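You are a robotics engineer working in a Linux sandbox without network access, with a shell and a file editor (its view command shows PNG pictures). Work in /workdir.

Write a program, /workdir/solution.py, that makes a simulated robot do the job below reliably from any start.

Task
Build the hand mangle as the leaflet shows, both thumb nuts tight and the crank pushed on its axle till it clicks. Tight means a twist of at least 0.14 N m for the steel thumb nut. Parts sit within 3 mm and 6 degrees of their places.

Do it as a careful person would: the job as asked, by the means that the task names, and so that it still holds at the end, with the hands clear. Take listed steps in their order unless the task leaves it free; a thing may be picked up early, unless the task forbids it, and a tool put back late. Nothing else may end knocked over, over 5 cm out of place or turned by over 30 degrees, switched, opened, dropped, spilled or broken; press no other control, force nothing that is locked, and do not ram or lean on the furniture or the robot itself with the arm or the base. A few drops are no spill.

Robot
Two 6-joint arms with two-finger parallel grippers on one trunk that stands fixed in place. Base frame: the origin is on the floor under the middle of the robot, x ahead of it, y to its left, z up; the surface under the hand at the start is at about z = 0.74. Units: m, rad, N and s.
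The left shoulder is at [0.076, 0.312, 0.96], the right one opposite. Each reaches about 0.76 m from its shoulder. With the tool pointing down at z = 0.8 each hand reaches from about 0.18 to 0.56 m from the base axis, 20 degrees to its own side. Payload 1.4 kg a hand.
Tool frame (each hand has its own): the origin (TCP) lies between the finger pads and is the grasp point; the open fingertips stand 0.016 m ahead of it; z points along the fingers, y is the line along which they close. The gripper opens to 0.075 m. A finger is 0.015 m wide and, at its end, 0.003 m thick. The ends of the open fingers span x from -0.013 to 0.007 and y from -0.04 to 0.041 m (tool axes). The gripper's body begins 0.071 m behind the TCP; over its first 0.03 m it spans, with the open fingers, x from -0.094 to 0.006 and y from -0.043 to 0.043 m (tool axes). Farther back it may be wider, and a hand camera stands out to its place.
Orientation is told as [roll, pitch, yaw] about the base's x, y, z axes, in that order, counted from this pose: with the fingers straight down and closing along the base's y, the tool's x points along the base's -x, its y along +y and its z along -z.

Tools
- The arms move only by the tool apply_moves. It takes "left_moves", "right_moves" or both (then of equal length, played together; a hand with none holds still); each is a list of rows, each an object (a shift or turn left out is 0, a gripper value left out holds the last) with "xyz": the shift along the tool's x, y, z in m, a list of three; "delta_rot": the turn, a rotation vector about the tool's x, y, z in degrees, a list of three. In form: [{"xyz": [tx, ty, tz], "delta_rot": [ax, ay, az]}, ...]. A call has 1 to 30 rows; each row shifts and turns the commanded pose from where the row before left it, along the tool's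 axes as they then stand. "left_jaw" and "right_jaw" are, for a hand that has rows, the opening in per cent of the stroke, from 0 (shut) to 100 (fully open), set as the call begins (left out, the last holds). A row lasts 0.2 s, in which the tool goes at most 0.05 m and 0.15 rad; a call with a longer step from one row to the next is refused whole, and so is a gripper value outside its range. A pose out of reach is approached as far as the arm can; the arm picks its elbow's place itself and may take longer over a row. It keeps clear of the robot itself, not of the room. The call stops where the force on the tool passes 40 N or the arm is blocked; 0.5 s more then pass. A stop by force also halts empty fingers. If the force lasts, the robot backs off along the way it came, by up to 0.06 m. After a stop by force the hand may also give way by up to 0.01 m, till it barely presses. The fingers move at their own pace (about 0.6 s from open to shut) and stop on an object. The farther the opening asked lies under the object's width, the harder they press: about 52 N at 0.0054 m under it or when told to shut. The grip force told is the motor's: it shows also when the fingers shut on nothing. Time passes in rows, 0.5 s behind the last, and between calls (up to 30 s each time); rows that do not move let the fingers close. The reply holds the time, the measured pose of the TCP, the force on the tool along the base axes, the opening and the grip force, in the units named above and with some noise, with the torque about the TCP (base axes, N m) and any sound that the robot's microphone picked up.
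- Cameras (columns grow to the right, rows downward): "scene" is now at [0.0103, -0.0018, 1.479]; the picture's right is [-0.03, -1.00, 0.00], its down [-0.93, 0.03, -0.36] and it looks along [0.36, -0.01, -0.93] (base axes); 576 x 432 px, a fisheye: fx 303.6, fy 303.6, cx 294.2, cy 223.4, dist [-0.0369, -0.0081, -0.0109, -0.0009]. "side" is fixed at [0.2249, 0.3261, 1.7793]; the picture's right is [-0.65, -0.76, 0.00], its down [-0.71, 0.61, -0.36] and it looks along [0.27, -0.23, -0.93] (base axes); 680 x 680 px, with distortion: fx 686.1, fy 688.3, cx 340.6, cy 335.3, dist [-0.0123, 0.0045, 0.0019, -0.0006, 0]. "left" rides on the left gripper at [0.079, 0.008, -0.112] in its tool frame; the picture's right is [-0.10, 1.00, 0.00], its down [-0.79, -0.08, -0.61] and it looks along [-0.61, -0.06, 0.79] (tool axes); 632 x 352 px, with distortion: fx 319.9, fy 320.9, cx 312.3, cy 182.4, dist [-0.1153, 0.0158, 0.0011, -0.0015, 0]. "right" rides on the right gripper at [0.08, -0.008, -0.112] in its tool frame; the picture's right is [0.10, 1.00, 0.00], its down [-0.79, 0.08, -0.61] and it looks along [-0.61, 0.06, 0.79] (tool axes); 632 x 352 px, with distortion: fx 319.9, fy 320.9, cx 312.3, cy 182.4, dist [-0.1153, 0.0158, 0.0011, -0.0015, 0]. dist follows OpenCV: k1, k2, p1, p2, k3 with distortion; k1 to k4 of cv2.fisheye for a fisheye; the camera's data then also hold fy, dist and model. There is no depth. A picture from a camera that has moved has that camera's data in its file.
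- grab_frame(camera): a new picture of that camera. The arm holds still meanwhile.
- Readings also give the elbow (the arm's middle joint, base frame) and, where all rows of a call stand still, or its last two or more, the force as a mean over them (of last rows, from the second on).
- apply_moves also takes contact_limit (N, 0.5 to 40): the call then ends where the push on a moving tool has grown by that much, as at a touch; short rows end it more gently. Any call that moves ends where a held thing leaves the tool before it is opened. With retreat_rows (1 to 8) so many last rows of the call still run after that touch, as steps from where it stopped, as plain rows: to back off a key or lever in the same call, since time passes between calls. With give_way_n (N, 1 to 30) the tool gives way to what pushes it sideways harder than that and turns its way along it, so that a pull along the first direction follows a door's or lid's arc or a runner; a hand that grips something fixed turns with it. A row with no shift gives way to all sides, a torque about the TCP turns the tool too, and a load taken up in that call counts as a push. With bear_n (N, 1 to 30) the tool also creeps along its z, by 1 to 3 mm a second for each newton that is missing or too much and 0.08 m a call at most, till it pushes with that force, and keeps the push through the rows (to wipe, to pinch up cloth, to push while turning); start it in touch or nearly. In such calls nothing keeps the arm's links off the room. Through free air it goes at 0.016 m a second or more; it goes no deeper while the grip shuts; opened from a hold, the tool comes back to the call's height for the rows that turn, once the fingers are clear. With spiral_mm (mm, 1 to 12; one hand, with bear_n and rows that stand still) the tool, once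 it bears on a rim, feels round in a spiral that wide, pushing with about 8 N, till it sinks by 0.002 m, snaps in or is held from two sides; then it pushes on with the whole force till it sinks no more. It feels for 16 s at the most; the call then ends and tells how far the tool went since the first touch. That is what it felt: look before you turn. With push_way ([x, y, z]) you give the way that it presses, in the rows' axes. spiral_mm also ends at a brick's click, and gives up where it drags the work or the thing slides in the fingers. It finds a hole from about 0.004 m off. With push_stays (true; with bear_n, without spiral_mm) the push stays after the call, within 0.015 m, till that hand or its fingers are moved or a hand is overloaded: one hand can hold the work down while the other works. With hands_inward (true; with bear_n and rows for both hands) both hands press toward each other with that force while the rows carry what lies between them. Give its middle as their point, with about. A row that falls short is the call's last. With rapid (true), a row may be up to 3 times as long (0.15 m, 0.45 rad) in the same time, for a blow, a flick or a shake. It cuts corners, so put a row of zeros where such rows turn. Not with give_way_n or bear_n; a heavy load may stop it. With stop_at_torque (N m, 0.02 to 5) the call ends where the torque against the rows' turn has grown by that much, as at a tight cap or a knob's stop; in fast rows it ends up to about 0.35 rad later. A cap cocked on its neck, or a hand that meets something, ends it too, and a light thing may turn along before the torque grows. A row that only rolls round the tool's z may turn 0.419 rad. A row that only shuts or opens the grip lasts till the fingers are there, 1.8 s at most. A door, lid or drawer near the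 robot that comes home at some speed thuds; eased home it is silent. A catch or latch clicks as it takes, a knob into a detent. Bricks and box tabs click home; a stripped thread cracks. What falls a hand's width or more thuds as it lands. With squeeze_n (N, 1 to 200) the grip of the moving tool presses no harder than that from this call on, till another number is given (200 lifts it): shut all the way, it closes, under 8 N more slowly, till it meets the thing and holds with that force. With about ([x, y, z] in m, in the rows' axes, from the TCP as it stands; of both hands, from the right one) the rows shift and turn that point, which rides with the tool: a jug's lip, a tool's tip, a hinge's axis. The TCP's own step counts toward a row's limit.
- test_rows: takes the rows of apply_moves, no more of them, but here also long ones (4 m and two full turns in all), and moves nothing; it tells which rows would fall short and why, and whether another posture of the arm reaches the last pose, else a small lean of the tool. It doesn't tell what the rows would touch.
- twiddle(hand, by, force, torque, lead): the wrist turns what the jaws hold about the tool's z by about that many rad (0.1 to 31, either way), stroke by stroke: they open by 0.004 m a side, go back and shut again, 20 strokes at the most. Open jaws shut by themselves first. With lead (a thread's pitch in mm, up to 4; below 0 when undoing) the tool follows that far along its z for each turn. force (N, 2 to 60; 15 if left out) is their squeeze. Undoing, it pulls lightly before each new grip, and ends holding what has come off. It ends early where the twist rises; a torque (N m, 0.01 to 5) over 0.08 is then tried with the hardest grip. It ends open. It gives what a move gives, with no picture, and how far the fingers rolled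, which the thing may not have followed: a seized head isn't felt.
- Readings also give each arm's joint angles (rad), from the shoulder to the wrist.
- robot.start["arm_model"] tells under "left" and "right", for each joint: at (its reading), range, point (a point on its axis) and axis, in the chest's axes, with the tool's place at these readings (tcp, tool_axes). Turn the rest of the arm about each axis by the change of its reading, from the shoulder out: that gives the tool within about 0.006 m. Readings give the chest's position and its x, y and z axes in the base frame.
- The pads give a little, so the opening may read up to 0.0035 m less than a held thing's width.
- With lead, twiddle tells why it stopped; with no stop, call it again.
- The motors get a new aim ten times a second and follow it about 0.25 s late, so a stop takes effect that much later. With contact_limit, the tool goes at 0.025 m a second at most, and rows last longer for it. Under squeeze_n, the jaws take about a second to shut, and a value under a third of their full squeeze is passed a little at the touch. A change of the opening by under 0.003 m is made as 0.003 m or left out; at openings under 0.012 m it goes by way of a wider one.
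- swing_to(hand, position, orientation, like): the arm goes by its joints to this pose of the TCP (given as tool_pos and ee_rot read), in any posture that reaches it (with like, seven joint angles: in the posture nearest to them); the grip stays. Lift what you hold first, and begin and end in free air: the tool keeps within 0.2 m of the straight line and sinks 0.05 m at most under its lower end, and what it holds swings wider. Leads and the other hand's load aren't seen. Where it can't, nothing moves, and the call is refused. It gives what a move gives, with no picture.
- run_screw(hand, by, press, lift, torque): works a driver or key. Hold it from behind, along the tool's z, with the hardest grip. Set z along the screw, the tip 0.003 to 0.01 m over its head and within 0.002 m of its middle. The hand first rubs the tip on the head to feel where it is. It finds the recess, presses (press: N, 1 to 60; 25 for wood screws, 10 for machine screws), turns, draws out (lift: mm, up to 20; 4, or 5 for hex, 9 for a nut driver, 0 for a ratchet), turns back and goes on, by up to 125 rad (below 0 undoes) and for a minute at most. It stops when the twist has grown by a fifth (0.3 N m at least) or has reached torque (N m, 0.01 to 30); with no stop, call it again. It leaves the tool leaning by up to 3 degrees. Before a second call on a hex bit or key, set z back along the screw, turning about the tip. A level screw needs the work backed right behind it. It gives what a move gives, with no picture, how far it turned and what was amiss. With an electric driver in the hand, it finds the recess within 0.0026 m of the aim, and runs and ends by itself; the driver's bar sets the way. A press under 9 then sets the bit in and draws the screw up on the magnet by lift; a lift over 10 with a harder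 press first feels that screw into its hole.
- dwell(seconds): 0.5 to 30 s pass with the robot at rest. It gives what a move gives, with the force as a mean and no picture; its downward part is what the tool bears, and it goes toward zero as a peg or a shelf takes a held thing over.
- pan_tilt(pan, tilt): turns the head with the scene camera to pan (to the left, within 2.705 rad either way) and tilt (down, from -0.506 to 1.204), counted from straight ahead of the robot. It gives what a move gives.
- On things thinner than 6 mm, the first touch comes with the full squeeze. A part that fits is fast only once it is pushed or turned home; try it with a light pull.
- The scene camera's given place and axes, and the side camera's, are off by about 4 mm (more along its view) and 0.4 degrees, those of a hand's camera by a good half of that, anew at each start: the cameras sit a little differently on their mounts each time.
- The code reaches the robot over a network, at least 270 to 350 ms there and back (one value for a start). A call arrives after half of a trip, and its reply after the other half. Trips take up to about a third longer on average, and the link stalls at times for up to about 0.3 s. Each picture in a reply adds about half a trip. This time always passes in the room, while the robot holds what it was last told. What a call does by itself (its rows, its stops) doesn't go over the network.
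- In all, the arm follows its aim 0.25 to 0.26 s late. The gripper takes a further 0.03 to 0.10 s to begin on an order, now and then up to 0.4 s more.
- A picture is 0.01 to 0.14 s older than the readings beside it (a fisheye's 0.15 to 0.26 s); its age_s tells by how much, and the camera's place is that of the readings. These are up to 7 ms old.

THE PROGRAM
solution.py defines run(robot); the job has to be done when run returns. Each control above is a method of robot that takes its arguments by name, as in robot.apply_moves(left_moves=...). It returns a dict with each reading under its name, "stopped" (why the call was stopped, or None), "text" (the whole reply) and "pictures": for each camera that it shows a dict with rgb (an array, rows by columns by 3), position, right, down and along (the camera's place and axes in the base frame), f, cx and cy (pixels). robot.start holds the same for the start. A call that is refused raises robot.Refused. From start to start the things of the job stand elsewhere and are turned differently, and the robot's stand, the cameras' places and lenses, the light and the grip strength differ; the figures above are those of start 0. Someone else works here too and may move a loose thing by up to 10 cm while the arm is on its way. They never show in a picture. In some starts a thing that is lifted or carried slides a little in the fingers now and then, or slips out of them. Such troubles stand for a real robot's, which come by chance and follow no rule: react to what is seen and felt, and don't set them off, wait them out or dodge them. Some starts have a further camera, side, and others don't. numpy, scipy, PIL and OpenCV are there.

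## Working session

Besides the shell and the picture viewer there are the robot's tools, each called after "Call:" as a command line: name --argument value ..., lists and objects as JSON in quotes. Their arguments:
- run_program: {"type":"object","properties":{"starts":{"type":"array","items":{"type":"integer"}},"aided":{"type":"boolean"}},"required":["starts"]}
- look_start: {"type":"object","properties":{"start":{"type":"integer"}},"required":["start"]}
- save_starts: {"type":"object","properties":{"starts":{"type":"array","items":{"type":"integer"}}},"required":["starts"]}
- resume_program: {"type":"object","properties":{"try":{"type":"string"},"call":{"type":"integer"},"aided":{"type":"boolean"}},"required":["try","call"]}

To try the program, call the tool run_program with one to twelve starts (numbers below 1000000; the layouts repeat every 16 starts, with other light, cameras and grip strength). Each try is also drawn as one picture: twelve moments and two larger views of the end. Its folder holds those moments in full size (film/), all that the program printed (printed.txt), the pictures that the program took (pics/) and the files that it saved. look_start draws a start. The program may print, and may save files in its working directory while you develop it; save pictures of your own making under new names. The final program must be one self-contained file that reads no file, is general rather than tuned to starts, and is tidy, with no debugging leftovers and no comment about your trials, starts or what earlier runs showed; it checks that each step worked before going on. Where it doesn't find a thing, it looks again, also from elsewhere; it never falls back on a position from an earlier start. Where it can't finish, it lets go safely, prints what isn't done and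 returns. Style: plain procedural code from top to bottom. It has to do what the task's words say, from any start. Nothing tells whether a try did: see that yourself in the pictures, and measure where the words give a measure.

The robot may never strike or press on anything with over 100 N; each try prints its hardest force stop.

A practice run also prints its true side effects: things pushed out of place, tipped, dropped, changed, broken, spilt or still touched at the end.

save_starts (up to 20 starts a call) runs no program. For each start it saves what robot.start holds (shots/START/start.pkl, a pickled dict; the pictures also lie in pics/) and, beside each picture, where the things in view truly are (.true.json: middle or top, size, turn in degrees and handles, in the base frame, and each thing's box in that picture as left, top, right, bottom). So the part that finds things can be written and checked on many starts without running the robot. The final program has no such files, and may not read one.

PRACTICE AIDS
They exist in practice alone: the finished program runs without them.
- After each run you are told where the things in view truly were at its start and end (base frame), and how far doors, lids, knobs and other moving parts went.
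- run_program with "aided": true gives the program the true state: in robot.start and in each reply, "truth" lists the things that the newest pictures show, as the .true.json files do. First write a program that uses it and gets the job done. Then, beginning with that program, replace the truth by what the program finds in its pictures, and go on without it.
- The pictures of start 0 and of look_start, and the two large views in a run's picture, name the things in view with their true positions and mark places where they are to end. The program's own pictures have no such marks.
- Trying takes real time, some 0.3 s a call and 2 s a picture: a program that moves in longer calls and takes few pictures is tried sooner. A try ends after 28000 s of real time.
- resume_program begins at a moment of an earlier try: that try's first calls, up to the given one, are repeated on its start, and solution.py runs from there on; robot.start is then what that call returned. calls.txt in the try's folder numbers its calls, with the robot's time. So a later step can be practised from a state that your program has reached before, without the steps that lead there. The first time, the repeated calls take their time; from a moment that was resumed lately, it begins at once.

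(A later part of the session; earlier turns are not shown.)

```bash
cd /workdir && cat src/a_geometry.py src/b_shapes.py
```

```text
"""Builds the hand mangle.

Everything is reckoned in the frame of the work board: the origin lies on the board under the middle of the
mangle's base, x points away from the robot, y along the rollers, z up. Shapes are given in mm, poses in m.
"""
import itertools
import os

os.environ.setdefault("OMP_NUM_THREADS", "1")
os.environ.setdefault("OPENBLAS_NUM_THREADS", "1")

import cv2
import numpy as np
from scipy.spatial import ConvexHull
from scipy.spatial.transform import Rotation

cv2.setNumThreads(1)
MM = 1e-3
DEG = np.pi / 180
EX, EY, EZ = np.eye(3)


# ---------------------------------------------------------------- poses (single or stacked)

def unit(v):
    return v / np.maximum(np.linalg.norm(v, axis=-1, keepdims=True), 1e-12)


def pose(R=np.eye(3), p=(0, 0, 0)):
    T = np.zeros(np.broadcast_shapes(np.shape(R)[:-2], np.shape(p)[:-1]) + (4, 4))
    T[..., :3, :3], T[..., :3, 3], T[..., 3, 3] = R, p, 1
    return T


def shift(p):
    return pose(p=p)


def at(x=0, y=0, z=0):
    return shift(np.array([x, y, z]) * MM)


def spin(v):
    v = np.array(v, float)
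    return pose(Rotation.from_rotvec(v.reshape(-1, 3)).as_matrix().reshape(v.shape[:-1] + (3, 3)))


def turn(axis, angle):
    return spin(np.multiply.outer(angle, axis))


def twist(x):
    return pose(spin(x[..., 3:])[..., :3, :3], x[..., :3])


def untwist(T):
    v = Rotation.from_matrix(T[..., :3, :3].reshape(-1, 3, 3)).as_rotvec()
    return np.concatenate([T[..., :3, 3], v.reshape(T.shape[:-2] + (3,))], -1)


def inv(T):
    R = np.swapaxes(T[..., :3, :3], -1, -2)
    return pose(R, -(R @ T[..., :3, 3:])[..., 0])


def move(T, P):
    P = np.asarray(P)
    if P.ndim == 1:
        return T[..., :3, :3] @ P + T[..., :3, 3]
    return P @ np.swapaxes(T[..., :3, :3], -1, -2) + T[..., None, :3, 3]


def adjoint(T):
    R, p = T[:3, :3], T[:3, 3]
    return np.block([[R, np.cross(p, R.T).T], [np.zeros((3, 3)), R]])


def bend(a, b):
    """The shortest turn that takes direction a into direction b."""
    axis = np.cross(a, b)
    return turn(unit(axis), np.arctan2(np.linalg.norm(axis), np.dot(a, b)))


def about(point, R):
    return shift(point) @ R @ shift(-np.asarray(point))


def grid(*axes):
    return np.stack(np.meshgrid(*axes, indexing='ij'), -1).reshape(-1, len(axes))


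def products(*sets):
    out = np.eye(4)[None]
    for s in sets:
        out = (out[:, None] @ np.reshape(s, (1, -1, 4, 4))).reshape(-1, 4, 4)
    return out


def turns(axis, n):
    return turn(axis, np.arange(n) * 2 * np.pi / n)


# ---------------------------------------------------------------- the arms' kinematics

SIDE = {'left': 1, 'right': -1}
OTHER = {'left': 'right', 'right': 'left'}
DOWN = turn(EY, np.pi)
Q_LOW = np.array([-2.583, -1.535, 0.035, -1.535, 0.035, -2.059])
Q_HIGH = np.array([3.019, 2.059, 3.054, 1.535, 3.106, 2.059])
FLANGE = at(166.3, 0, -44) @ turn(EY, np.pi / 2)


def chain(hand, q):
    """The frames of elbow, wrist and tool at the joint angles q, in the robot's base frame."""
    s = SIDE[hand]
    upper = at(60, 300 * s, 960) @ turn(EZ, -s * q[..., 0]) @ at(20) @ turn(EY, q[..., 1])
    elbow = upper @ at(z=264) @ turn(EY, q[..., 2] - np.pi / 2)
    wrist = elbow @ at(245, 0, 60) @ turn(EY, q[..., 3])
    return elbow, wrist, wrist @ at(74) @ turn(EZ, s * (q[..., 4] - np.pi / 2)) @ turn(EX, -s * q[..., 5]) @ FLANGE


def forward(hand, q):
    return chain(hand, q)[2]


def inverse(hand, T):
    """Joint angles for the tool poses T, and the room left to the nearest limit (rad; negative: out of reach)."""
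    s = SIDE[hand]
    F = T @ inv(FLANGE)
    W = F[..., :3, 3] - [0.06, 0.3 * s, 0.96]
    swing = np.arctan2(W[..., 1], W[..., 0])
    R = turn(EZ, -swing) @ F
    pitch, yaw = np.arctan2(-R[..., 2, 0], R[..., 0, 0]), np.arcsin(R[..., 1, 0].clip(-1, 1))
    roll = np.arctan2(-R[..., 1, 2], R[..., 1, 1])
    r, h = np.hypot(W[..., 0], W[..., 1]) - 0.02 - 0.074 * np.cos(pitch), W[..., 2] + 0.074 * np.sin(pitch)
    a, b = 0.264, np.hypot(0.245, 0.06)
    c = (r * r + h * h - a * a - b * b) / (2 * a * b)
    knee = np.arccos(c.clip(-1, 1))
    q1 = np.arctan2(r, h) - np.arctan2(b * np.sin(knee), a + b * np.cos(knee))
    q2 = knee + np.arctan2(0.06, 0.245)
    q = np.stack([-s * swing, q1, q2, pitch - q1 - q2 + np.pi / 2, np.pi / 2 + s * yaw, -s * roll], -1)
    return q, np.minimum(np.minimum(q - Q_LOW, Q_HIGH - q).min(-1), (0.97 - c) * 1.5)


def jacobian(hand, q, point=(0, 0, 0)):
    """How a point of the tool shifts and how the tool turns (base axes) with each joint."""
    T = forward(hand, np.asarray(q)[..., None, :] + np.eye(7, 6) * 1e-6) @ shift(point)
    D = T[..., :6, :, :] - T[..., 6:, :, :]
    S = D[..., :3, :3] @ np.swapaxes(T[..., 6:, :3, :3], -1, -2)
    return np.swapaxes(np.concatenate([D[..., :3, 3], S[..., [2, 0, 1], [1, 2, 0]]], -1), -1, -2) / 1e-6


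# ---------------------------------------------------------------- shapes, made of convex pieces

GLOSSY = ('steel', 'grey')


def hull(points, colour, blunt=0):
    """A convex piece. The edges of a blunt one are rounded and count for less in a picture."""
    V = np.array(points, float) * MM
    H = ConvexHull(V)
    planes, face = np.unique(H.equations.round(7) + 0., axis=0, return_inverse=True)
    edges = [(*V[np.delete(corners, k)], planes[face[i], :3], planes[face[j], :3])
             for i, corners in enumerate(H.simplices) for k, j in enumerate(H.neighbors[i])
             if i < j and planes[face[i], :3] @ planes[face[j], :3] < 0.9999]
    V = V[H.vertices]
    mid = (V.min(0) + V.max(0)) / 2
    return dict(V=V, planes=planes, edges=edges, colour=colour, blunt=blunt, faces=H.points[H.simplices],
                mid=mid, radius=np.linalg.norm(V - mid, axis=1).max())


def box(x, y, z, colour, blunt=0):
    return hull(grid(x, y, z), colour, blunt)


def circle(r, h, centre=(0, 0), axis=2, n=28):
    a = np.arange(n) * 2 * np.pi / n
    return np.roll(np.c_[centre[0] + r * np.cos(a), centre[1] + r * np.sin(a), np.full(n, h)], axis + 1, axis=1)


def rod(profile, colour, centre=(0, 0), axis=2):
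    return hull(np.vstack([circle(r, h, centre, axis) for r, h in profile]), colour)


def outside(pieces, P):
    """How far the points P lie outside the pieces, at least."""
    return np.min([(P @ c['planes'][:, :3].T + c['planes'][:, 3]).max(-1) for c in pieces], axis=0)


def shape(pieces, holes=(), step=3):
    """Pieces with points along their edges. A row of 'edges' holds place, direction, the two faces' normals,
    weight, sort (0 a corner, 1 a crease, 2 the rim of a hole, 3 a line on a round surface), spacing and gloss."""
    rows = []
    for c in pieces:
        for a, b, m, n in c['edges']:
            length = np.linalg.norm(b - a)
            count = max(1, round(min(length / MM / step, 6 + length / MM / step / 2)))
            rows += [np.r_[a + (t + .5) / count * (b - a), (b - a) / length, m, n, 1 / (1 + c['blunt']),
                           3 * (m @ n > .93), length / count, c['colour'] in GLOSSY] for t in range(count)]
    E = np.array(rows)
    out, side = unit(E[:, 6:9] + E[:, 9:12]), unit(E[:, 6:9] - E[:, 9:12])
    over, left, right = (outside(pieces, E[:, :3] + 2e-4 * d) < 0 for d in (out, side, -side))
    crease = over & (left != right) & (E[:, 13] == 0)
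    E[crease, 13] = 1
    E = E[crease | ~(over | left | right)]
    for r, h, centre, axis, sign in holes:
        C = circle(r, h, centre, axis, 16) * MM
        normal, outward = np.eye(3)[axis] * sign, unit(C - C.mean(0))
        E = np.vstack([E, np.c_[C, np.cross(normal, outward), [normal] * 16, -outward, [[1, 2, r * MM * .4, 0]] * 16]])
    V = np.vstack([c['V'] for c in pieces])
    mid = (V.min(0) + V.max(0)) / 2
    return dict(pieces=pieces, edges=E, V=V, mid=mid, radius=np.linalg.norm(V - mid, axis=1).max())


def skin(pieces, step):
    """Points all over the pieces' surfaces, about step mm apart."""
    P = [c['V'] for c in pieces]
    for corners in np.concatenate([c['faces'] for c in pieces]):
        n = int(np.linalg.norm(corners - np.roll(corners, 1, 0), axis=1).max() / MM / step * 2) + 1
        w = grid(np.arange(n + 1), np.arange(n + 1))
        w = w[w.sum(1) <= n] / n
        P.append(np.c_[w, 1 - w.sum(1)] @ corners)
    P = np.vstack(P)
    P = P[outside(pieces, P) > -1e-5]
    P = P[np.argsort(-np.linalg.norm(P - P.mean(0), axis=1))]
    return P[np.unique(np.floor(P / MM / step + .5), axis=0, return_index=True)[1]]


BOTH = (1, -1)
BOARD_X, BOARD_Y, TABLE_X, TABLE_Z = (-249, 99), (-384.5, 361.3), -285, -11
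FRAME_JIGS, ROLLER_JIGS, APRON_JIG, BAR_JIG = (-20, 55), (341, 277), -255, (-190, -10)
STUD_X, STUD_Y, STUD_TOP, BASE_TOP, FRAME_TOP, SOCKET_X = 17.5, 97, 158, 22, 116, -55


def board_shape():
    P = [box(BOARD_X, BOARD_Y, (TABLE_Z, 0), 'brown')]
    for s in BOTH:
        P += [box((x + 9 * s, x + 15.8 * s), (171, 219), (0, 12), 'wood') for x in FRAME_JIGS]
        P += [box((-65 + 52 * e, -65 + 68 * e), (y + 16.4 * s, y + 21.3 * s), (0, 8), 'wood')
              for y in ROLLER_JIGS for e in BOTH]
        P += [box((-15 + 61 * s, -15 + 68.6 * s), (-30, 30), (0, 7), 'wood'),
              box((-45, 15), (131.2 * s, 138.7 * s), (0, 7), 'wood'),
              box((-35, 35), (APRON_JIG + 6.6 * s, APRON_JIG + 13.4 * s), (0, 12.2), 'wood')]
    return shape(P, step=4)


def base_shape():
    P = [box((-75, 44), (-129, 129), (0, BASE_TOP), 'wood', 9)]
    for s in BOTH:
        P += [hull([(x, STUD_Y * s + e * y, BASE_TOP + z) for x in (-27, 27)
                    for y, z in ((8.6, 0), (14, 0), (14, 6), (10.4, 6), (8.6, 3))], 'green', 1) for e in BOTH]
        P += [box((28.8 * s, 31.5 * s), (-50, 50), (BASE_TOP, 27), 'wood', 1),
              box((SOCKET_X + 6.7 * s, SOCKET_X + 12.9 * s), (-58, 58), (BASE_TOP, 36), 'wood'),
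              box((SOCKET_X - 6.7, SOCKET_X + 6.7), (50.7 * s, 58 * s), (BASE_TOP, 36), 'wood'),
              rod([(3, BASE_TOP), (3, STUD_TOP - 1), (2, STUD_TOP)], 'steel', (STUD_X * s, STUD_Y * s))]
    return shape(P)


def frame_shape():
    P = [box((7.2 * s, 28 * s), (-7.8, 7.8), (0, 94), 'green') for s in BOTH]
    return shape(P + [box((-7.2, 7.2), (-7.8, 7.8), (0, 22), 'green')], [(3.7, 94, (STUD_X, 0), 2, 1)], 2)


def bearing_shape(colour, upper):
    """An H of two flanges and a web with a V groove; the upper one is upside down and has a pin."""
    P = []
    cheek = ((13, 0), (9.8, 0), (8.5, 3), (8.5, 15.7), (9.8, 18.7), (13, 18.7))
    for s in BOTH:
        parts = [[(s * x, y, z) for y in (-13, 13) for x, z in ((0, 0), (5.3, 0), (6.6, 3), (6.6, 18.7), (0, 12.1))]]
        parts += [[(s * x, e * y, z) for y, z in cheek for x in (13, 6.6 if z else 5.3)] for e in BOTH]
        P += [hull([(x, y, 18.7 - z if upper else z) for x, y, z in part], colour) for part in parts]
    if upper:
        P.append(rod([(4, 18.7), (4, 25.7), (2.5, 27.7)], colour))
    return shape(P, step=1.5)


def roller_shape(colour, long_end):
    return shape([rod([(17, -83), (17, 83)], colour, axis=1)] +
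                 [rod([(6, 83 * s), (6, (end - 1.5) * s), (4.5, end * s)], 'steel', axis=1)
                  for s, end in ((1, 115), (-1, long_end))], step=2.5)


def pan_shape():
    P = [box((-26.2, 26.2), (-79.2, 79.2), (0, 1.5), 'grey')]
    for s in BOTH:
        P += [box((26.2 * s, 27.8 * s), (-80.8, 80.8), (0, 18), 'grey'),
              box((-26.2, 26.2), (79.2 * s, 80.8 * s), (0, 18), 'grey')]
    return shape(P)


def finger_shape(s):
    knuckle = [(x, s * y, -11) for x in (-26, 6.5) for y in (0, 7.5)]
    tip = [(x, s * y, 16) for x in (-6.5, 6.5) for y in (0, 2.8)]
    root = [(x, s * y, z) for x in (-72, 6.5) for y in (4.4, 25) for z in (-53, -62)]
    return shape([hull(tip + knuckle, 'black'), hull(knuckle + root, 'black', 3)])


SHAPES = dict(
    board=board_shape(), base=base_shape(), frame=frame_shape(), pan=pan_shape(),
    lower_bearing=bearing_shape('brass', False), upper_bearing=bearing_shape('black', True),
    lower_roller=roller_shape('cream', 115), upper_roller=roller_shape('blue', 138),
    buffer=shape([rod([(8.9, 0), (10.1, 6), (10.1, 10), (8.9, 16)], 'red')],
                 [(4.6, 16, (0, 0), 2, 1), (4.6, 0, (0, 0), 2, -1)], 1.5),
    bar=shape([box((-27, 27), (-112, 112), (0, 14), 'wood')],
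              [(3.8, 14, (STUD_X * s, STUD_Y * s), 2, 1) for s in BOTH]),
    nut=shape([rod([(6, 0), (6, 6)], 'steel'), rod([(12, 6), (12, 17)], 'steel')],
              [(3.3, 17, (0, 0), 2, 1), (3.3, 0, (0, 0), 2, -1)], 1.5),
    apron=shape([box((-6, 6), (-50, 50), (0, 47.5), 'wood'), box((-19.7, 19.7), (-74.7, 74.7), (47.5, 55.7), 'wood', 1)]),
    crank=shape([rod([(12, 0), (12, -21)], 'red', axis=1), box((-11.6, 11.6), (-18.4, -11.7), (-71.4, -9.6), 'red', 1),
                 rod([(12, -18.4), (12, -58), (10, -60)], 'wood', (-60, 0), 1)], [(7.6, 0, (0, 0), 1, 1)], 2))
FINGERS = {s: finger_shape(s) for s in BOTH}
PALM = shape([box((-94, 8), (-48, 48), (-101, -64), 'black')], step=50)
WRIST = shape([rod([(40, -101), (52, -150), (52, -260)], 'black', (-44, 0)), box((0, 100), (-18, 18), (-140, -104), 'black')], step=900)
FOREARM = shape([hull([(x, y, x / 4 + z) for x in (-40, 290) for y in (-48, 48) for z in (-55, 55)], 'white')], step=900)
HAND_ZONE = shape([box((-130, 135), (-88, 88), (-290, -65), 'white'),
                   hull([*grid((-130, 45), (-88, 88), [-65]), *grid((-40, 40), (-70, 70), [45])], 'white')], step=900)
LEAFLET = hull([(x + z * .25, y, z) for x in (122, 300) for y in (-290, 330) for z in (-11, 320)], 'white')
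ROOM = shape([box((-280, 900), (-900, 900), (-60, TABLE_Z), 'wood'), LEAFLET,
              box((-280, 400), (-900, -500), (-11, 45), 'white')], step=900)
UNKNOWN = shape([box((-290, 120), (-460, 400), (-11, 35), 'white')], step=900)
TRUNK = shape([box((-200, 155), (-375, 375), (820, 890), 'black'), box((-200, 70), (-80, 80), (0, 1600), 'black')] +
              [box((0, 125), (245 * s, 355 * s), (890, 1010), 'black') for s in BOTH], step=900)
```

```bash
cd /workdir && cat src/c_belief.py src/e_moving.py
```

```text
# ---------------------------------------------------------------- what is known: one Kalman filter
# Its state holds where the robot stands, how each arm and camera differs from its readings, and where each
# thing lies. A thing's pose is given on the board or, while it is held, in the tool.

KINDS = dict(base='base', pan='pan', frame_1='frame', frame_2='frame', lower_bearing_1='lower_bearing',
             lower_bearing_2='lower_bearing', lower_roller='lower_roller', upper_roller='upper_roller',
             upper_bearing_1='upper_bearing', upper_bearing_2='upper_bearing', buffer_1='buffer', buffer_2='buffer',
             bar='bar', nut_1='nut', nut_2='nut', apron='apron', crank='crank')
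AXIS = dict(nut=EZ, buffer=EZ, lower_roller=EY, upper_roller=EY)
SKIN = {kind: skin(SHAPES[kind]['pieces'], max(5, SHAPES[kind]['radius'] / MM / 10)) for kind in set(KINDS.values())}
ARM_TERMS = dict(zero=([0] * 6, [15, 25, 25, 45, 45, 45]), flex=([0, -12, -5, -35, -80, 0], [1, 15, 15, 30, 60, 40]),
                 play=([-2, -1, 0, 0, -1, -.5], [1.5] * 6), mount=([0] * 6, [9, 5, 5, 6, 12, 2]),
                 eye=([0] * 6, [3, 3, 3, 4, 4, 4]), drift=([0] * 6, [.8, .8, .8, 2.5, 2.5, 2.5]))
SLOT = {key: np.arange(6) + 6 * i for i, key in
        enumerate(['stand', 'head', *itertools.product(SIDE, ARM_TERMS), *KINDS])}
SAG = np.array([2, 2, -4, 12, 1, 8]) * 1e-3
DRAG = np.array([7, 20, 13, 10, 10, 10]) * 1e-3
STIFFNESS = np.array([80, 80, 80, 13, 10, 10])
WEIGHT_AT = np.array([-40, 0, -100]) * MM
world = {}
things = {}
arms = {}
album = []


def begin(start):
    """Sets up the filter from the first readings."""
    n = 6 * len(SLOT)
    world.update(X=np.zeros(n), P=np.eye(n) * 1e-6, stand=at(-550, 0, -751), home=None, last={}, misses=[], clicks=0, stopped=False)
    things.clear()
    album.clear()
    for hand in SIDE:
        tool = read_tool(start, hand)
        q = inverse(hand, tool)[0]
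        arms[hand] = dict(q=q, aim=q, seen_at=q, opening=start[hand + '_opening'], lag=np.array([SAG + DRAG, SAG - DRAG]),
                          sighted=False, adrift=False, busy=False, lens=start['pictures'][hand],
                          eye=inv(tool) @ read_camera(start['pictures'][hand]))
        for term, (mean, spread) in ARM_TERMS.items():
            forget((hand, term), np.array(spread) * 1e-3)
            world['X'][SLOT[hand, term]] = np.array(mean) * 1e-3


def read_tool(reply, hand):
    return pose(Rotation.from_euler('xyz', reply[hand + '_ee_rot']).as_matrix(), reply[hand + '_tool_pos']) @ DOWN


def read_camera(picture):
    u, _, v = np.linalg.svd(np.array([picture['right'], picture['down'], picture['along']], float).T)
    return pose(u @ v, picture['position'])


def spread(mm, mrad):
    return np.r_[np.ones(3) * mm, np.ones(3) * mrad] * 1e-3


def forget(key, sigma):
    i = SLOT[key]
    world['X'][i] = world['P'][i] = world['P'][:, i] = 0
    world['P'][i, i] = np.square(sigma)


def loosen(key, sigma):
    world['P'][SLOT[key], SLOT[key]] += np.square(sigma)


def own_doubt(kind, T, sigma):
    """The covariance of a shape's twist, from the spread of its middle along the axes that T is given in."""
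    A = adjoint(pose(T[:3, :3].T, SHAPES[kind]['mid']))
    return A @ np.diag(np.square(sigma)) @ A.T


def unsettle(name, sigma):
    """Allows for a thing having moved, along the axes of the board or of the hand that holds it."""
    world['P'][np.ix_(SLOT[name], SLOT[name])] += own_doubt(KINDS[name], own_pose(name), sigma)


def put(name, T, sigma, hand=None, seat=None):
    """Takes a thing to be at T; sigma is along the axes of the board, or of the hand that holds it.
    A thing that is built in also has its seat."""
    things[name] = dict(T=T, hand=hand, seat=seat)
    if not hand:
        world['last'][name] = T
    forget(name, sigma)
    world['P'][np.ix_(SLOT[name], SLOT[name])] = own_doubt(KINDS[name], T, sigma)


def stand(X=None):
    """The robot's base frame on the board."""
    return twist((world['X'] if X is None else X)[..., SLOT['stand']]) @ world['stand']


def table():
    """The place where the board was found, seen from where it is now."""
    return at() if world['home'] is None else stand() @ inv(world['home'])


def arm_frame(hand, X):
    shoulder = at(60, 300 * SIDE[hand], 960)
    return stand(X) @ shoulder @ twist(X[..., SLOT[hand, 'mount']]) @ inv(shoulder)


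def joint_error(hand, q, lag, X):
    lever = jacobian(hand, q, WEIGHT_AT)[..., 2, :]
    return X[..., SLOT[hand, 'zero']] + X[..., SLOT[hand, 'flex']] * lever + X[..., SLOT[hand, 'play']] * np.tanh(lag / .003)


def tool(hand, q=None, X=None):
    """Where the tool truly is when the joints read q."""
    X, arm = world['X'] if X is None else X, arms[hand]
    q = arm['q'] if q is None else q
    true = q + joint_error(hand, q, arm['aim'] - arm['q'], X)
    return arm_frame(hand, X) @ forward(hand, true) @ twist(X[..., SLOT[hand, 'drift']])


def joints(hand, T, exact=True):
    """The joint readings that bring the tool to T, and the room left to the joints' limits."""
    X, arm = world['X'], arms[hand]
    true, room = inverse(hand, inv(arm_frame(hand, X)) @ T @ inv(twist(X[SLOT[hand, 'drift']])))
    q = true - joint_error(hand, arm['q'], arm['aim'] - arm['q'], X)
    if exact:
        q = true - joint_error(hand, q, arm['aim'] - arm['q'], X)
    return q, np.minimum(np.minimum(q - Q_LOW, Q_HIGH - q).min(-1), room + .05)


def own_pose(name, X=None):
    return things[name]['T'] @ twist((world['X'] if X is None else X)[SLOT[name]])


def where(name):
    hand = things[name]['hand']
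    return tool(hand) @ own_pose(name) if hand else own_pose(name)


def held(hand):
    return next((name for name, thing in things.items() if thing['hand'] == hand), None)


def lost():
    """Where the things were last that are missing now; they may still be there."""
    return {name: T for name, T in world['last'].items() if name not in things}


def built_in():
    return [name for name, thing in things.items() if thing['seat'] is not None]


def jolt(mm):
    """Allows for a shift of the base in its jig, with all that is built on it."""
    A = np.zeros((len(world['X']), 6))
    for name in {'base', *built_in()} & things.keys():
        A[SLOT[name]] = adjoint(inv(own_pose(name))) * np.array([1, 1, 0, 0, 0, 7]) * mm * MM
    world['P'] += A @ A.T


def shape_of(name):
    return SHAPES[KINDS[name]]


def middle(name):
    return move(where(name), shape_of(name)['mid'])


# ---------------------------------------------------------------- keeping clear

def balls(points, radius):
    points = np.reshape(points, (-1, 3))
    return np.c_[points, np.full(len(points), radius * MM)]


BODY_BALLS = np.vstack([
    balls(grid(np.linspace(-84, -3, 6), np.linspace(-35, 35, 6), [-77]) * MM, 12),
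    balls(grid([-72, -44, -16], [-22, 0, 22], [-98]) * MM, 24), balls(grid([-44], [0], [-125]) * MM, 38),
    balls(grid([-44], [0], [-165, -220]) * MM, 54), balls(grid(np.arange(0, 70, 16), [0], [-122]) * MM, 17),
    balls(grid([82], [0], [-120]) * MM, 25)])
FINGER_BALLS = {s: np.vstack([balls(skin(FINGERS[s]['pieces'][:1], 4.5), 0), balls(skin(FINGERS[s]['pieces'][1:], 11), 1)])
                for s in BOTH}


def finger_balls(opening):
    return np.vstack([FINGER_BALLS[s] + [0, s * opening / 2, 0, 0] for s in BOTH])


def hand_balls(opening):
    return np.vstack([BODY_BALLS, finger_balls(opening)])


def laden_balls(hand):
    name, B = held(hand), hand_balls(arms[hand]['opening'])
    return np.vstack([B, balls(move(own_pose(name), SKIN[KINDS[name]]), 0)]) if name else B


def arm_bodies(hand, q=None):
    """An arm's shapes, posed on the board."""
    T, elbow = tool(hand, q), chain(hand, arms[hand]['q'] if q is None else q)[0]
    fingers = [(FINGERS[s], T @ shift(EY * s * arms[hand]['opening'] / 2)) for s in BOTH]
    return [(PALM, T), (WRIST, T), (FOREARM, stand() @ elbow), *fingers]


def arm_zone(hand, q=None):
    """The room that the other arm has to leave to this one."""
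    return [(HAND_ZONE, tool(hand, q)), arm_bodies(hand, q)[2]]


def obstacles(hand):
    """All that a hand has to keep clear of, but the other arm."""
    posed = dict(room=(ROOM, table()), trunk=(TRUNK, stand()), board=(SHAPES['board'], at()))
    posed.update({name: (shape_of(name), where(name)) for name, thing in things.items() if thing['hand'] != hand})
    if len(things) < len(KINDS):
        posed.update({name: (shape_of(name), T) for name, T in lost().items()}, unknown=(UNKNOWN, at()))
    return list(posed.values())


def clearance(T, B, posed, far=.03):
    """For each pose T: the gap between the balls B, carried by it, and the posed shapes (at most far)."""
    if np.size(T) / 16 * len(B) > 3e5:
        halves = np.array_split(np.reshape(T, (-1, 4, 4)), 2)
        return np.concatenate([clearance(half, B, posed, far) for half in halves]).reshape(np.shape(T)[:-2])
    P = np.ascontiguousarray(move(np.reshape(T, (-1, 4, 4)), B[:, :3]).reshape(-1, 3).T, np.float32)
    radius = np.tile(B[:, 3], len(P.T) // len(B)).astype(np.float32)
    gap = np.full(len(radius), far)

    def near(i, V):
        low, high = V.min(0) - far, V.max(0) + far
        for k in (2, 1, 0):
            i = i[np.abs(P[k, i] - (low[k] + high[k]) / 2) < (high[k] - low[k]) / 2 + radius[i]]
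        return i

    everywhere = np.arange(len(radius))
    for body, M in posed:
        some = near(everywhere, move(M, body['V']))
        for c in body['pieces'] if len(some) else ():
            i = near(some, move(M, c['V']))
            gap[i] = np.minimum(gap[i], outside([c], move(inv(M), P[:, i].T)) - radius[i])
    return gap.reshape(np.shape(T)[:-2] + (len(B),)).min(-1)


# ---------------------------------------------------------------- moving the arms
# The joints are soft and have friction, so each trails its command by a lag that depends on the way it last moved.

WIND_UP = np.array([8, 20, 20, 14, 10, 10]) * 1e-3
WEIGHTS = dict(frame=1.7, lower_roller=3.3, upper_roller=3.4, bar=1.)


class Stopped(Exception):
    """A move ended early."""


def note(reply):
    for hand, arm in arms.items():
        arm.update(q=inverse(hand, read_tool(reply, hand))[0], opening=reply[hand + '_opening'])
    world['clicks'] += 'click' in str(reply.get('heard'))
    return reply


def strides(hand, path):
    T = forward(hand, path)
    return untwist(inv(T[:-1]) @ T[1:])


def lengths(steps, shift_per_row, turn_per_row):
    return np.maximum(np.linalg.norm(steps[:, :3], axis=1) / shift_per_row, np.linalg.norm(steps[:, 3:], axis=1) / turn_per_row)


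def between(path, s):
    return np.array([np.interp(s, np.arange(len(path)), column) for column in np.transpose(path)]).T


def rows_along(hand, path):
    """Rows that take the command along a path. The robot rounds each row, and the next one makes up for that."""
    T, rows = forward(hand, arms[hand]['aim']), []
    for goal in forward(hand, path):
        x = untwist(inv(T) @ goal)
        xyz, degrees = x[:3].round(4), (x[3:] / DEG).round(2)
        rows.append(dict(xyz=xyz.tolist(), delta_rot=degrees.tolist()))
        T = T @ twist(np.r_[xyz, degrees * DEG])
    arms[hand]['aim'] = inverse(hand, T)[0]
    return rows


def play(robot, aims, **options):
    """Commands joint angles, a row at a time; aims holds a path for each hand that moves."""
    paths = {hand: np.vstack([arms[hand]['aim'], np.clip(path, Q_LOW + .005, Q_HIGH - .005)]) for hand, path in aims.items()}
    cuts = np.max([lengths(strides(hand, path), .045, .14) for hand, path in paths.items()], axis=0).astype(int) + 1
    s = np.cumsum(np.repeat(1 / cuts, cuts))
    for first in range(0, len(s), 30):
        rows = {hand + '_moves': rows_along(hand, between(path, s[first:first + 30])) for hand, path in paths.items()}
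        reply = note(robot.apply_moves(**rows, **options))
        if reply['stopped']:
            for hand in aims:
                lose_aim(hand)
            raise Stopped(reply['stopped'])
    return reply


def play_together(robot, paths):
    count = max(len(path) for path in paths.values())
    return play(robot, {hand: between(path, np.linspace(0, len(path) - 1, count)) for hand, path in paths.items()})


def relax(hand):
    """The command under which the arm stays where it is without pressing on anything."""
    return arms[hand]['q'] - arms[hand]['lag'].mean(0)


def burden(hand, q):
    """What to add to the command for the arm to bear the thing that it holds."""
    name = held(hand)
    if not name:
        return 0
    return jacobian(hand, q, move(own_pose(name), shape_of(name)['mid']))[..., 2, :] * WEIGHTS.get(KINDS[name], .4) / STIFFNESS


def lose_aim(hand):
    arms[hand].update(aim=relax(hand) + burden(hand, arms[hand]['q']), adrift=True)


def regain_aim(robot, hand):
    """After a call that moved the command by itself, sets it anew. The hand has to be in free air."""
    arm = arms[hand]
    if arm['adrift']:
        T = forward(hand, arm['aim'])
        note(robot.swing_to(hand=hand, position=T[:3, 3].tolist(), like=np.insert(arm['aim'], 2, 0).tolist(),
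                            orientation=Rotation.from_matrix((T @ DOWN)[:3, :3]).as_euler('xyz').tolist()))
        arm['adrift'] = False


def paced(hand, corners, speed=.03):
    """Rows along straight lines in the joints, with a gentle start and end; speed is in m a row."""
    dense = between(corners, np.linspace(0, len(corners) - 1, 20 * len(corners) - 19))
    s = np.r_[0, np.cumsum(lengths(strides(hand, dense), speed, speed * 4.2) + 1e-9)]
    count = int(s[-1]) + 2
    pace = np.cumsum(np.minimum(np.minimum(np.arange(count), np.arange(count)[::-1]) + 1, 2))
    return between(dense, np.interp(pace / pace[-1] * s[-1], s, np.arange(len(dense))))


def ahead_of(hand, path):
    """The commands under which the readings follow the path; also each joint's last way and how far it went so."""
    arm = arms[hand]
    way = (arm['aim'] > relax(hand) + burden(hand, arm['q'])).astype(int)
    turned_at, extreme, aims = arm['q'].copy(), arm['q'].copy(), []
    for q in path:
        onward = (q - extreme) * (2 * way - 1)
        turning = onward < -1e-3
        way = np.where(turning, 1 - way, way)
        turned_at, extreme = np.where(turning, extreme, turned_at), np.where(turning | (onward > 0), q, extreme)
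        aims.append(q - arm['lag'][way, np.arange(6)])
    return np.array(aims) + burden(hand, path), way, np.abs(extreme - turned_at)


def glide(robot, hand, path, free=True, **options):
    """Leads the readings along the path. From a move in free air it learns the joints' lag."""
    arm = arms[hand]
    if (np.minimum(path - Q_LOW, Q_HIGH - path) < -.04).any():
        raise Stopped('out of reach')
    aims, way, run = ahead_of(hand, path)
    play(robot, {hand: np.vstack([aims, aims[-1]])}, **options)
    if free:
        if np.abs(arm['q'] - path[-1]).max() > .08:
            lose_aim(hand)
            raise Stopped('off course')
        j = np.flatnonzero(run > .7 * WIND_UP)
        usual = np.array([SAG + DRAG, SAG - DRAG])[way[j], j]
        arm['lag'][way[j], j] = np.clip((arm['q'] - arm['aim'] + burden(hand, arm['q']))[j], usual - .02, usual + .02)


def line(hand, start, end, step):
    """The joints' rows for a straight move of the tool."""
    x = untwist(inv(start) @ end)
    count = int(lengths(x[None], step, step * 6)[0]) + 1
    return joints(hand, start @ twist(np.outer(np.arange(1, count + 1) / count, x)))[0]


def run_up(hand, T, way, run):
    """A path that ends with a straight run to T along the way, and in which every joint arrives with its known lag."""
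    start = shift(-way * run) @ T
    first, second, last = joints(hand, np.array([shift(-way * .009) @ start, start, T]))[0]
    sense = np.where(last - second > -1e-3, 1, -1)
    wound = second - sense * np.maximum(sense * (second - first), WIND_UP - np.abs(last - second))
    return np.vstack([paced(hand, [arms[hand]['q'], wound], .012), between([wound, second], [.33, .67, 1]),
                      line(hand, start, T, max(.003, run / 6))])


def raised(q, angle):
    """The arm lifted at the shoulder, the tool still pointing about the same way."""
    return np.clip(q + np.multiply.outer(angle, [0, -1, 0, 1, 0, 0]), Q_LOW + .05, Q_HIGH - .05)


def sampled(hand, corners, step):
    """Joint angles along straight lines in the joints, the tool going about step from one to the next."""
    dense = between(corners, np.linspace(0, len(corners) - 1, 20 * len(corners) - 19))
    s = np.r_[0, np.cumsum(lengths(strides(hand, dense), step, step * 8) + 1e-9)]
    return between(dense, np.interp(np.linspace(0, s[-1], int(s[-1]) + 3), s, np.arange(len(dense))))


def way_costs(hand, ways, step):
    """What each way costs, by its length and by how near it comes to anything."""
    runs, B = [sampled(hand, way, step) for way in ways], laden_balls(hand)
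    T = tool(hand, np.vstack(runs))
    gaps = clearance(T, np.vstack([B[:len(BODY_BALLS)], B[len(BODY_BALLS)::2]]), obstacles(hand) + arm_zone(OTHER[hand]))
    return np.array([step * (1 + 2 * (np.maximum(.028 - gap, 0) / .01) ** 2).sum() + max(min(gap[0], gap[-1], .012) - gap.min(), 0) / .004
                     for gap in np.split(gaps, np.cumsum([len(run) for run in runs])[:-1])])


def route(hand, goal):
    """Corners of the cheapest clear way in the joints from here to the goal."""
    q, lifts = arms[hand]['q'], np.array([0, .08, .17, .28, .42, .6])
    ways = np.array([[q, raised(q, a), raised(goal, b), goal] for a, b in grid(lifts, lifts) if abs(a - b) < .45])
    ways = ways[np.argsort(way_costs(hand, ways, .04))[:6]]
    return ways[way_costs(hand, ways, .008).argmin()]


def park_pose(hand):
    return inverse(hand, at(300, 520 * SIDE[hand], 1010) @ turn(EZ, .6 * SIDE[hand]) @ turn(EY, -.3) @ DOWN)[0]


def park(robot, hand):
    if np.abs(arms[hand]['q'] - park_pose(hand)).max() > .2:
        regain_aim(robot, hand)
        glide(robot, hand, paced(hand, route(hand, park_pose(hand))))


def travel(robot, hand, goal):
    """Takes a hand to the joint angles goal. The other one makes way, unless it is at work."""
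    if not arms[OTHER[hand]]['busy'] and not held(OTHER[hand]):
        park(robot, OTHER[hand])
    regain_aim(robot, hand)
    glide(robot, hand, paced(hand, route(hand, goal)))


def jaw(hand, opening):
    return {hand + '_jaw': float(np.clip(opening / .075, 0, 1) * 100)}


def set_jaws(robot, hand, opening, rows=2, **options):
    return play(robot, {hand: [arms[hand]['aim']] * rows}, **jaw(hand, opening), **options)


def straight(robot, hand, T, step=.012, **options):
    glide(robot, hand, line(hand, tool(hand), T, step), False, **options)


def miss(hand, T, point=(0, 0, 0)):
    """How far a point of the tool is from where it would be at the tool pose T."""
    return move(tool(hand), point) - move(T, point)


def arrive(robot, hand, T):
    """Comes to T along the fingers, and does so again while the readings show the fingertips beside it."""
    for _ in range(3):
        glide(robot, hand, run_up(hand, T, T[:3, 2], .02))
        if np.linalg.norm(np.cross(miss(hand, T, .01 * EZ), T[:3, 2])) < .0015:
            break


def pressing(hand, q, force, point=(0, 0, 0)):
    """What to add to the command at the joint angles q for a point of the tool to press with a force (board's axes)."""
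    return force @ stand()[:3, :3] @ jacobian(hand, q, point)[..., :3, :] / STIFFNESS


def pushing(hand, T, force, point=(0, 0, 0), step=.005):
    """The commands for a straight move to T at whose end a point of the tool presses with a force."""
    aims = ahead_of(hand, line(hand, tool(hand), T, step))[0]
    aims = aims[np.minimum(np.arange(max(len(aims), 4) + 1), len(aims) - 1)] + pressing(hand, arms[hand]['q'], force, point)
    return aims + np.outer([.75, .5, .25] + [0] * (len(aims) - 3), arms[hand]['aim'] - aims[0])


# ---------------------------------------------------------------- looking from somewhere

def viewpoints(hand, target, distance, posed):
    """Places from which a hand's camera has a point in the part of its picture that the fingers leave free.
    Returns their tool poses and joint angles, how well each can be taken, and bearing, elevation, distance and pan."""
    toward = target - move(stand(), [.06, .3 * SIDE[hand], .96])
    looks = grid(np.arange(-80, 81, 20) * DEG, np.array([15, 28, 41, 55, 70]) * DEG, [.85, 1, 1.25], np.array([0, -22, 22]) * DEG)
    aside, elevation, far, pan = looks.T
    sight = turn(EZ, np.arctan2(toward[1], toward[0]) + aside) @ turn(EY, elevation) @ pose(np.array([[0, 0, 1], [1, 0, 0], [0, 1, 0]]))
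    T = shift(target) @ sight @ shift(np.outer(-far * distance, EZ)) @ turn(EY, pan) @ turn(EX, -15 * DEG) @ inv(arms[hand]['eye'])
    q, room = joints(hand, T, False)
    near = np.argsort(-room)[:max((room > .05).sum(), 10)]
    gap = clearance(T[near], np.vstack([hand_balls(arms[hand]['opening']), finger_balls(0)]), posed)
    worth = 30 * np.minimum(room[near] - .15, 0) + 300 * (gap - .03) - 50 * ((room[near] < .05) | (gap < .012))
    return T[near], q[near], worth - .1 * np.abs(q[near] - arms[hand]['q']).sum(1), looks[near]


def look_from(robot, hand, q):
    """Takes an empty hand to the joint angles q and shuts the fingers, which then hide least, once they have been sighted."""
    travel(robot, hand, q)
    opening = 0 if arms[hand]['sighted'] else .075
    if abs(arms[hand]['opening'] - opening) > .01:
        set_jaws(robot, hand, opening, 4)


def view(robot, target, distance=.25, hands=tuple(SIDE), askew=0):
    """Looks at a point from a good place; askew (rad) asks for a view more from one side."""
    best = []
    for hand in hands:
        T, q, worth, looks = viewpoints(hand, target, distance, obstacles(hand))
        aside, elevation, far, pan = looks.T
        rays = target + unit((T @ arms[hand]['eye'])[:, :3, 3] - target)[:, None] * np.arange(.05, .2, .01)[:, None]
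        score = (worth + 80 * clearance(shift(rays), balls(np.zeros(3), 0), obstacles(hand), .012).min(1) -
                 (aside - askew) ** 2 - 3 * (elevation - 55 * DEG) ** 2 - 8 * (far - 1) ** 2 - 4 * pan ** 2 -
                 2 * np.linalg.norm(target - move(stand(), [.06, .3 * SIDE[hand], .75])))
        best.append((score.max(), hand, q[score.argmax()]))
    score, hand, q = max(best, key=lambda option: option[0])
    look_from(robot, hand, q)
    return look(robot, hand)


def imagined(hand, T):
    """Stands in for the picture that a hand would take with its tool at T."""
    view = T @ arms[hand]['eye']
    return dict(arms[hand]['lens'], hand=hand, view=view, up=view[2, :3], other_arm=arm_bodies(OTHER[hand]),
                opening=arms[hand]['opening'] if held(hand) else 0)


def telling_points(name):
    """The points of a thing whose places matter: of a round one, those on its axis."""
    V, axis = shape_of(name)['V'], AXIS.get(KINDS[name])
    return V if axis is None else np.outer(V @ axis, axis)


def vantage(hand, name, target, known, posed):
    """Where a hand's camera adds most to what is known of a thing's twist: that view's score, and the joint angles."""
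    T, q, worth, looks = viewpoints(hand, target, .22 + shape_of(name)['radius'] / 3, posed)
    V = telling_points(name)
    A = np.concatenate([np.broadcast_to(np.eye(3), (len(V), 3, 3)), np.cross(np.eye(3)[:, None], V).transpose(1, 2, 0)], 2)
    lever, prior = np.einsum('nij,nik->jk', A, A) / len(V), np.diag(spread(4, 100) ** -2.)
    chosen = peaks(worth - 3 * looks[:, 2], looks * [1, 1, 0, 1], .3, 40)
    doubts = [np.trace(np.linalg.solve(prior + (known + insight(imagined(hand, T[i]), name)) / 4, lever)) for i in chosen]
    score = .3 * worth[chosen] - np.log(doubts)
    return score.max(), q[chosen[score.argmax()]]
```

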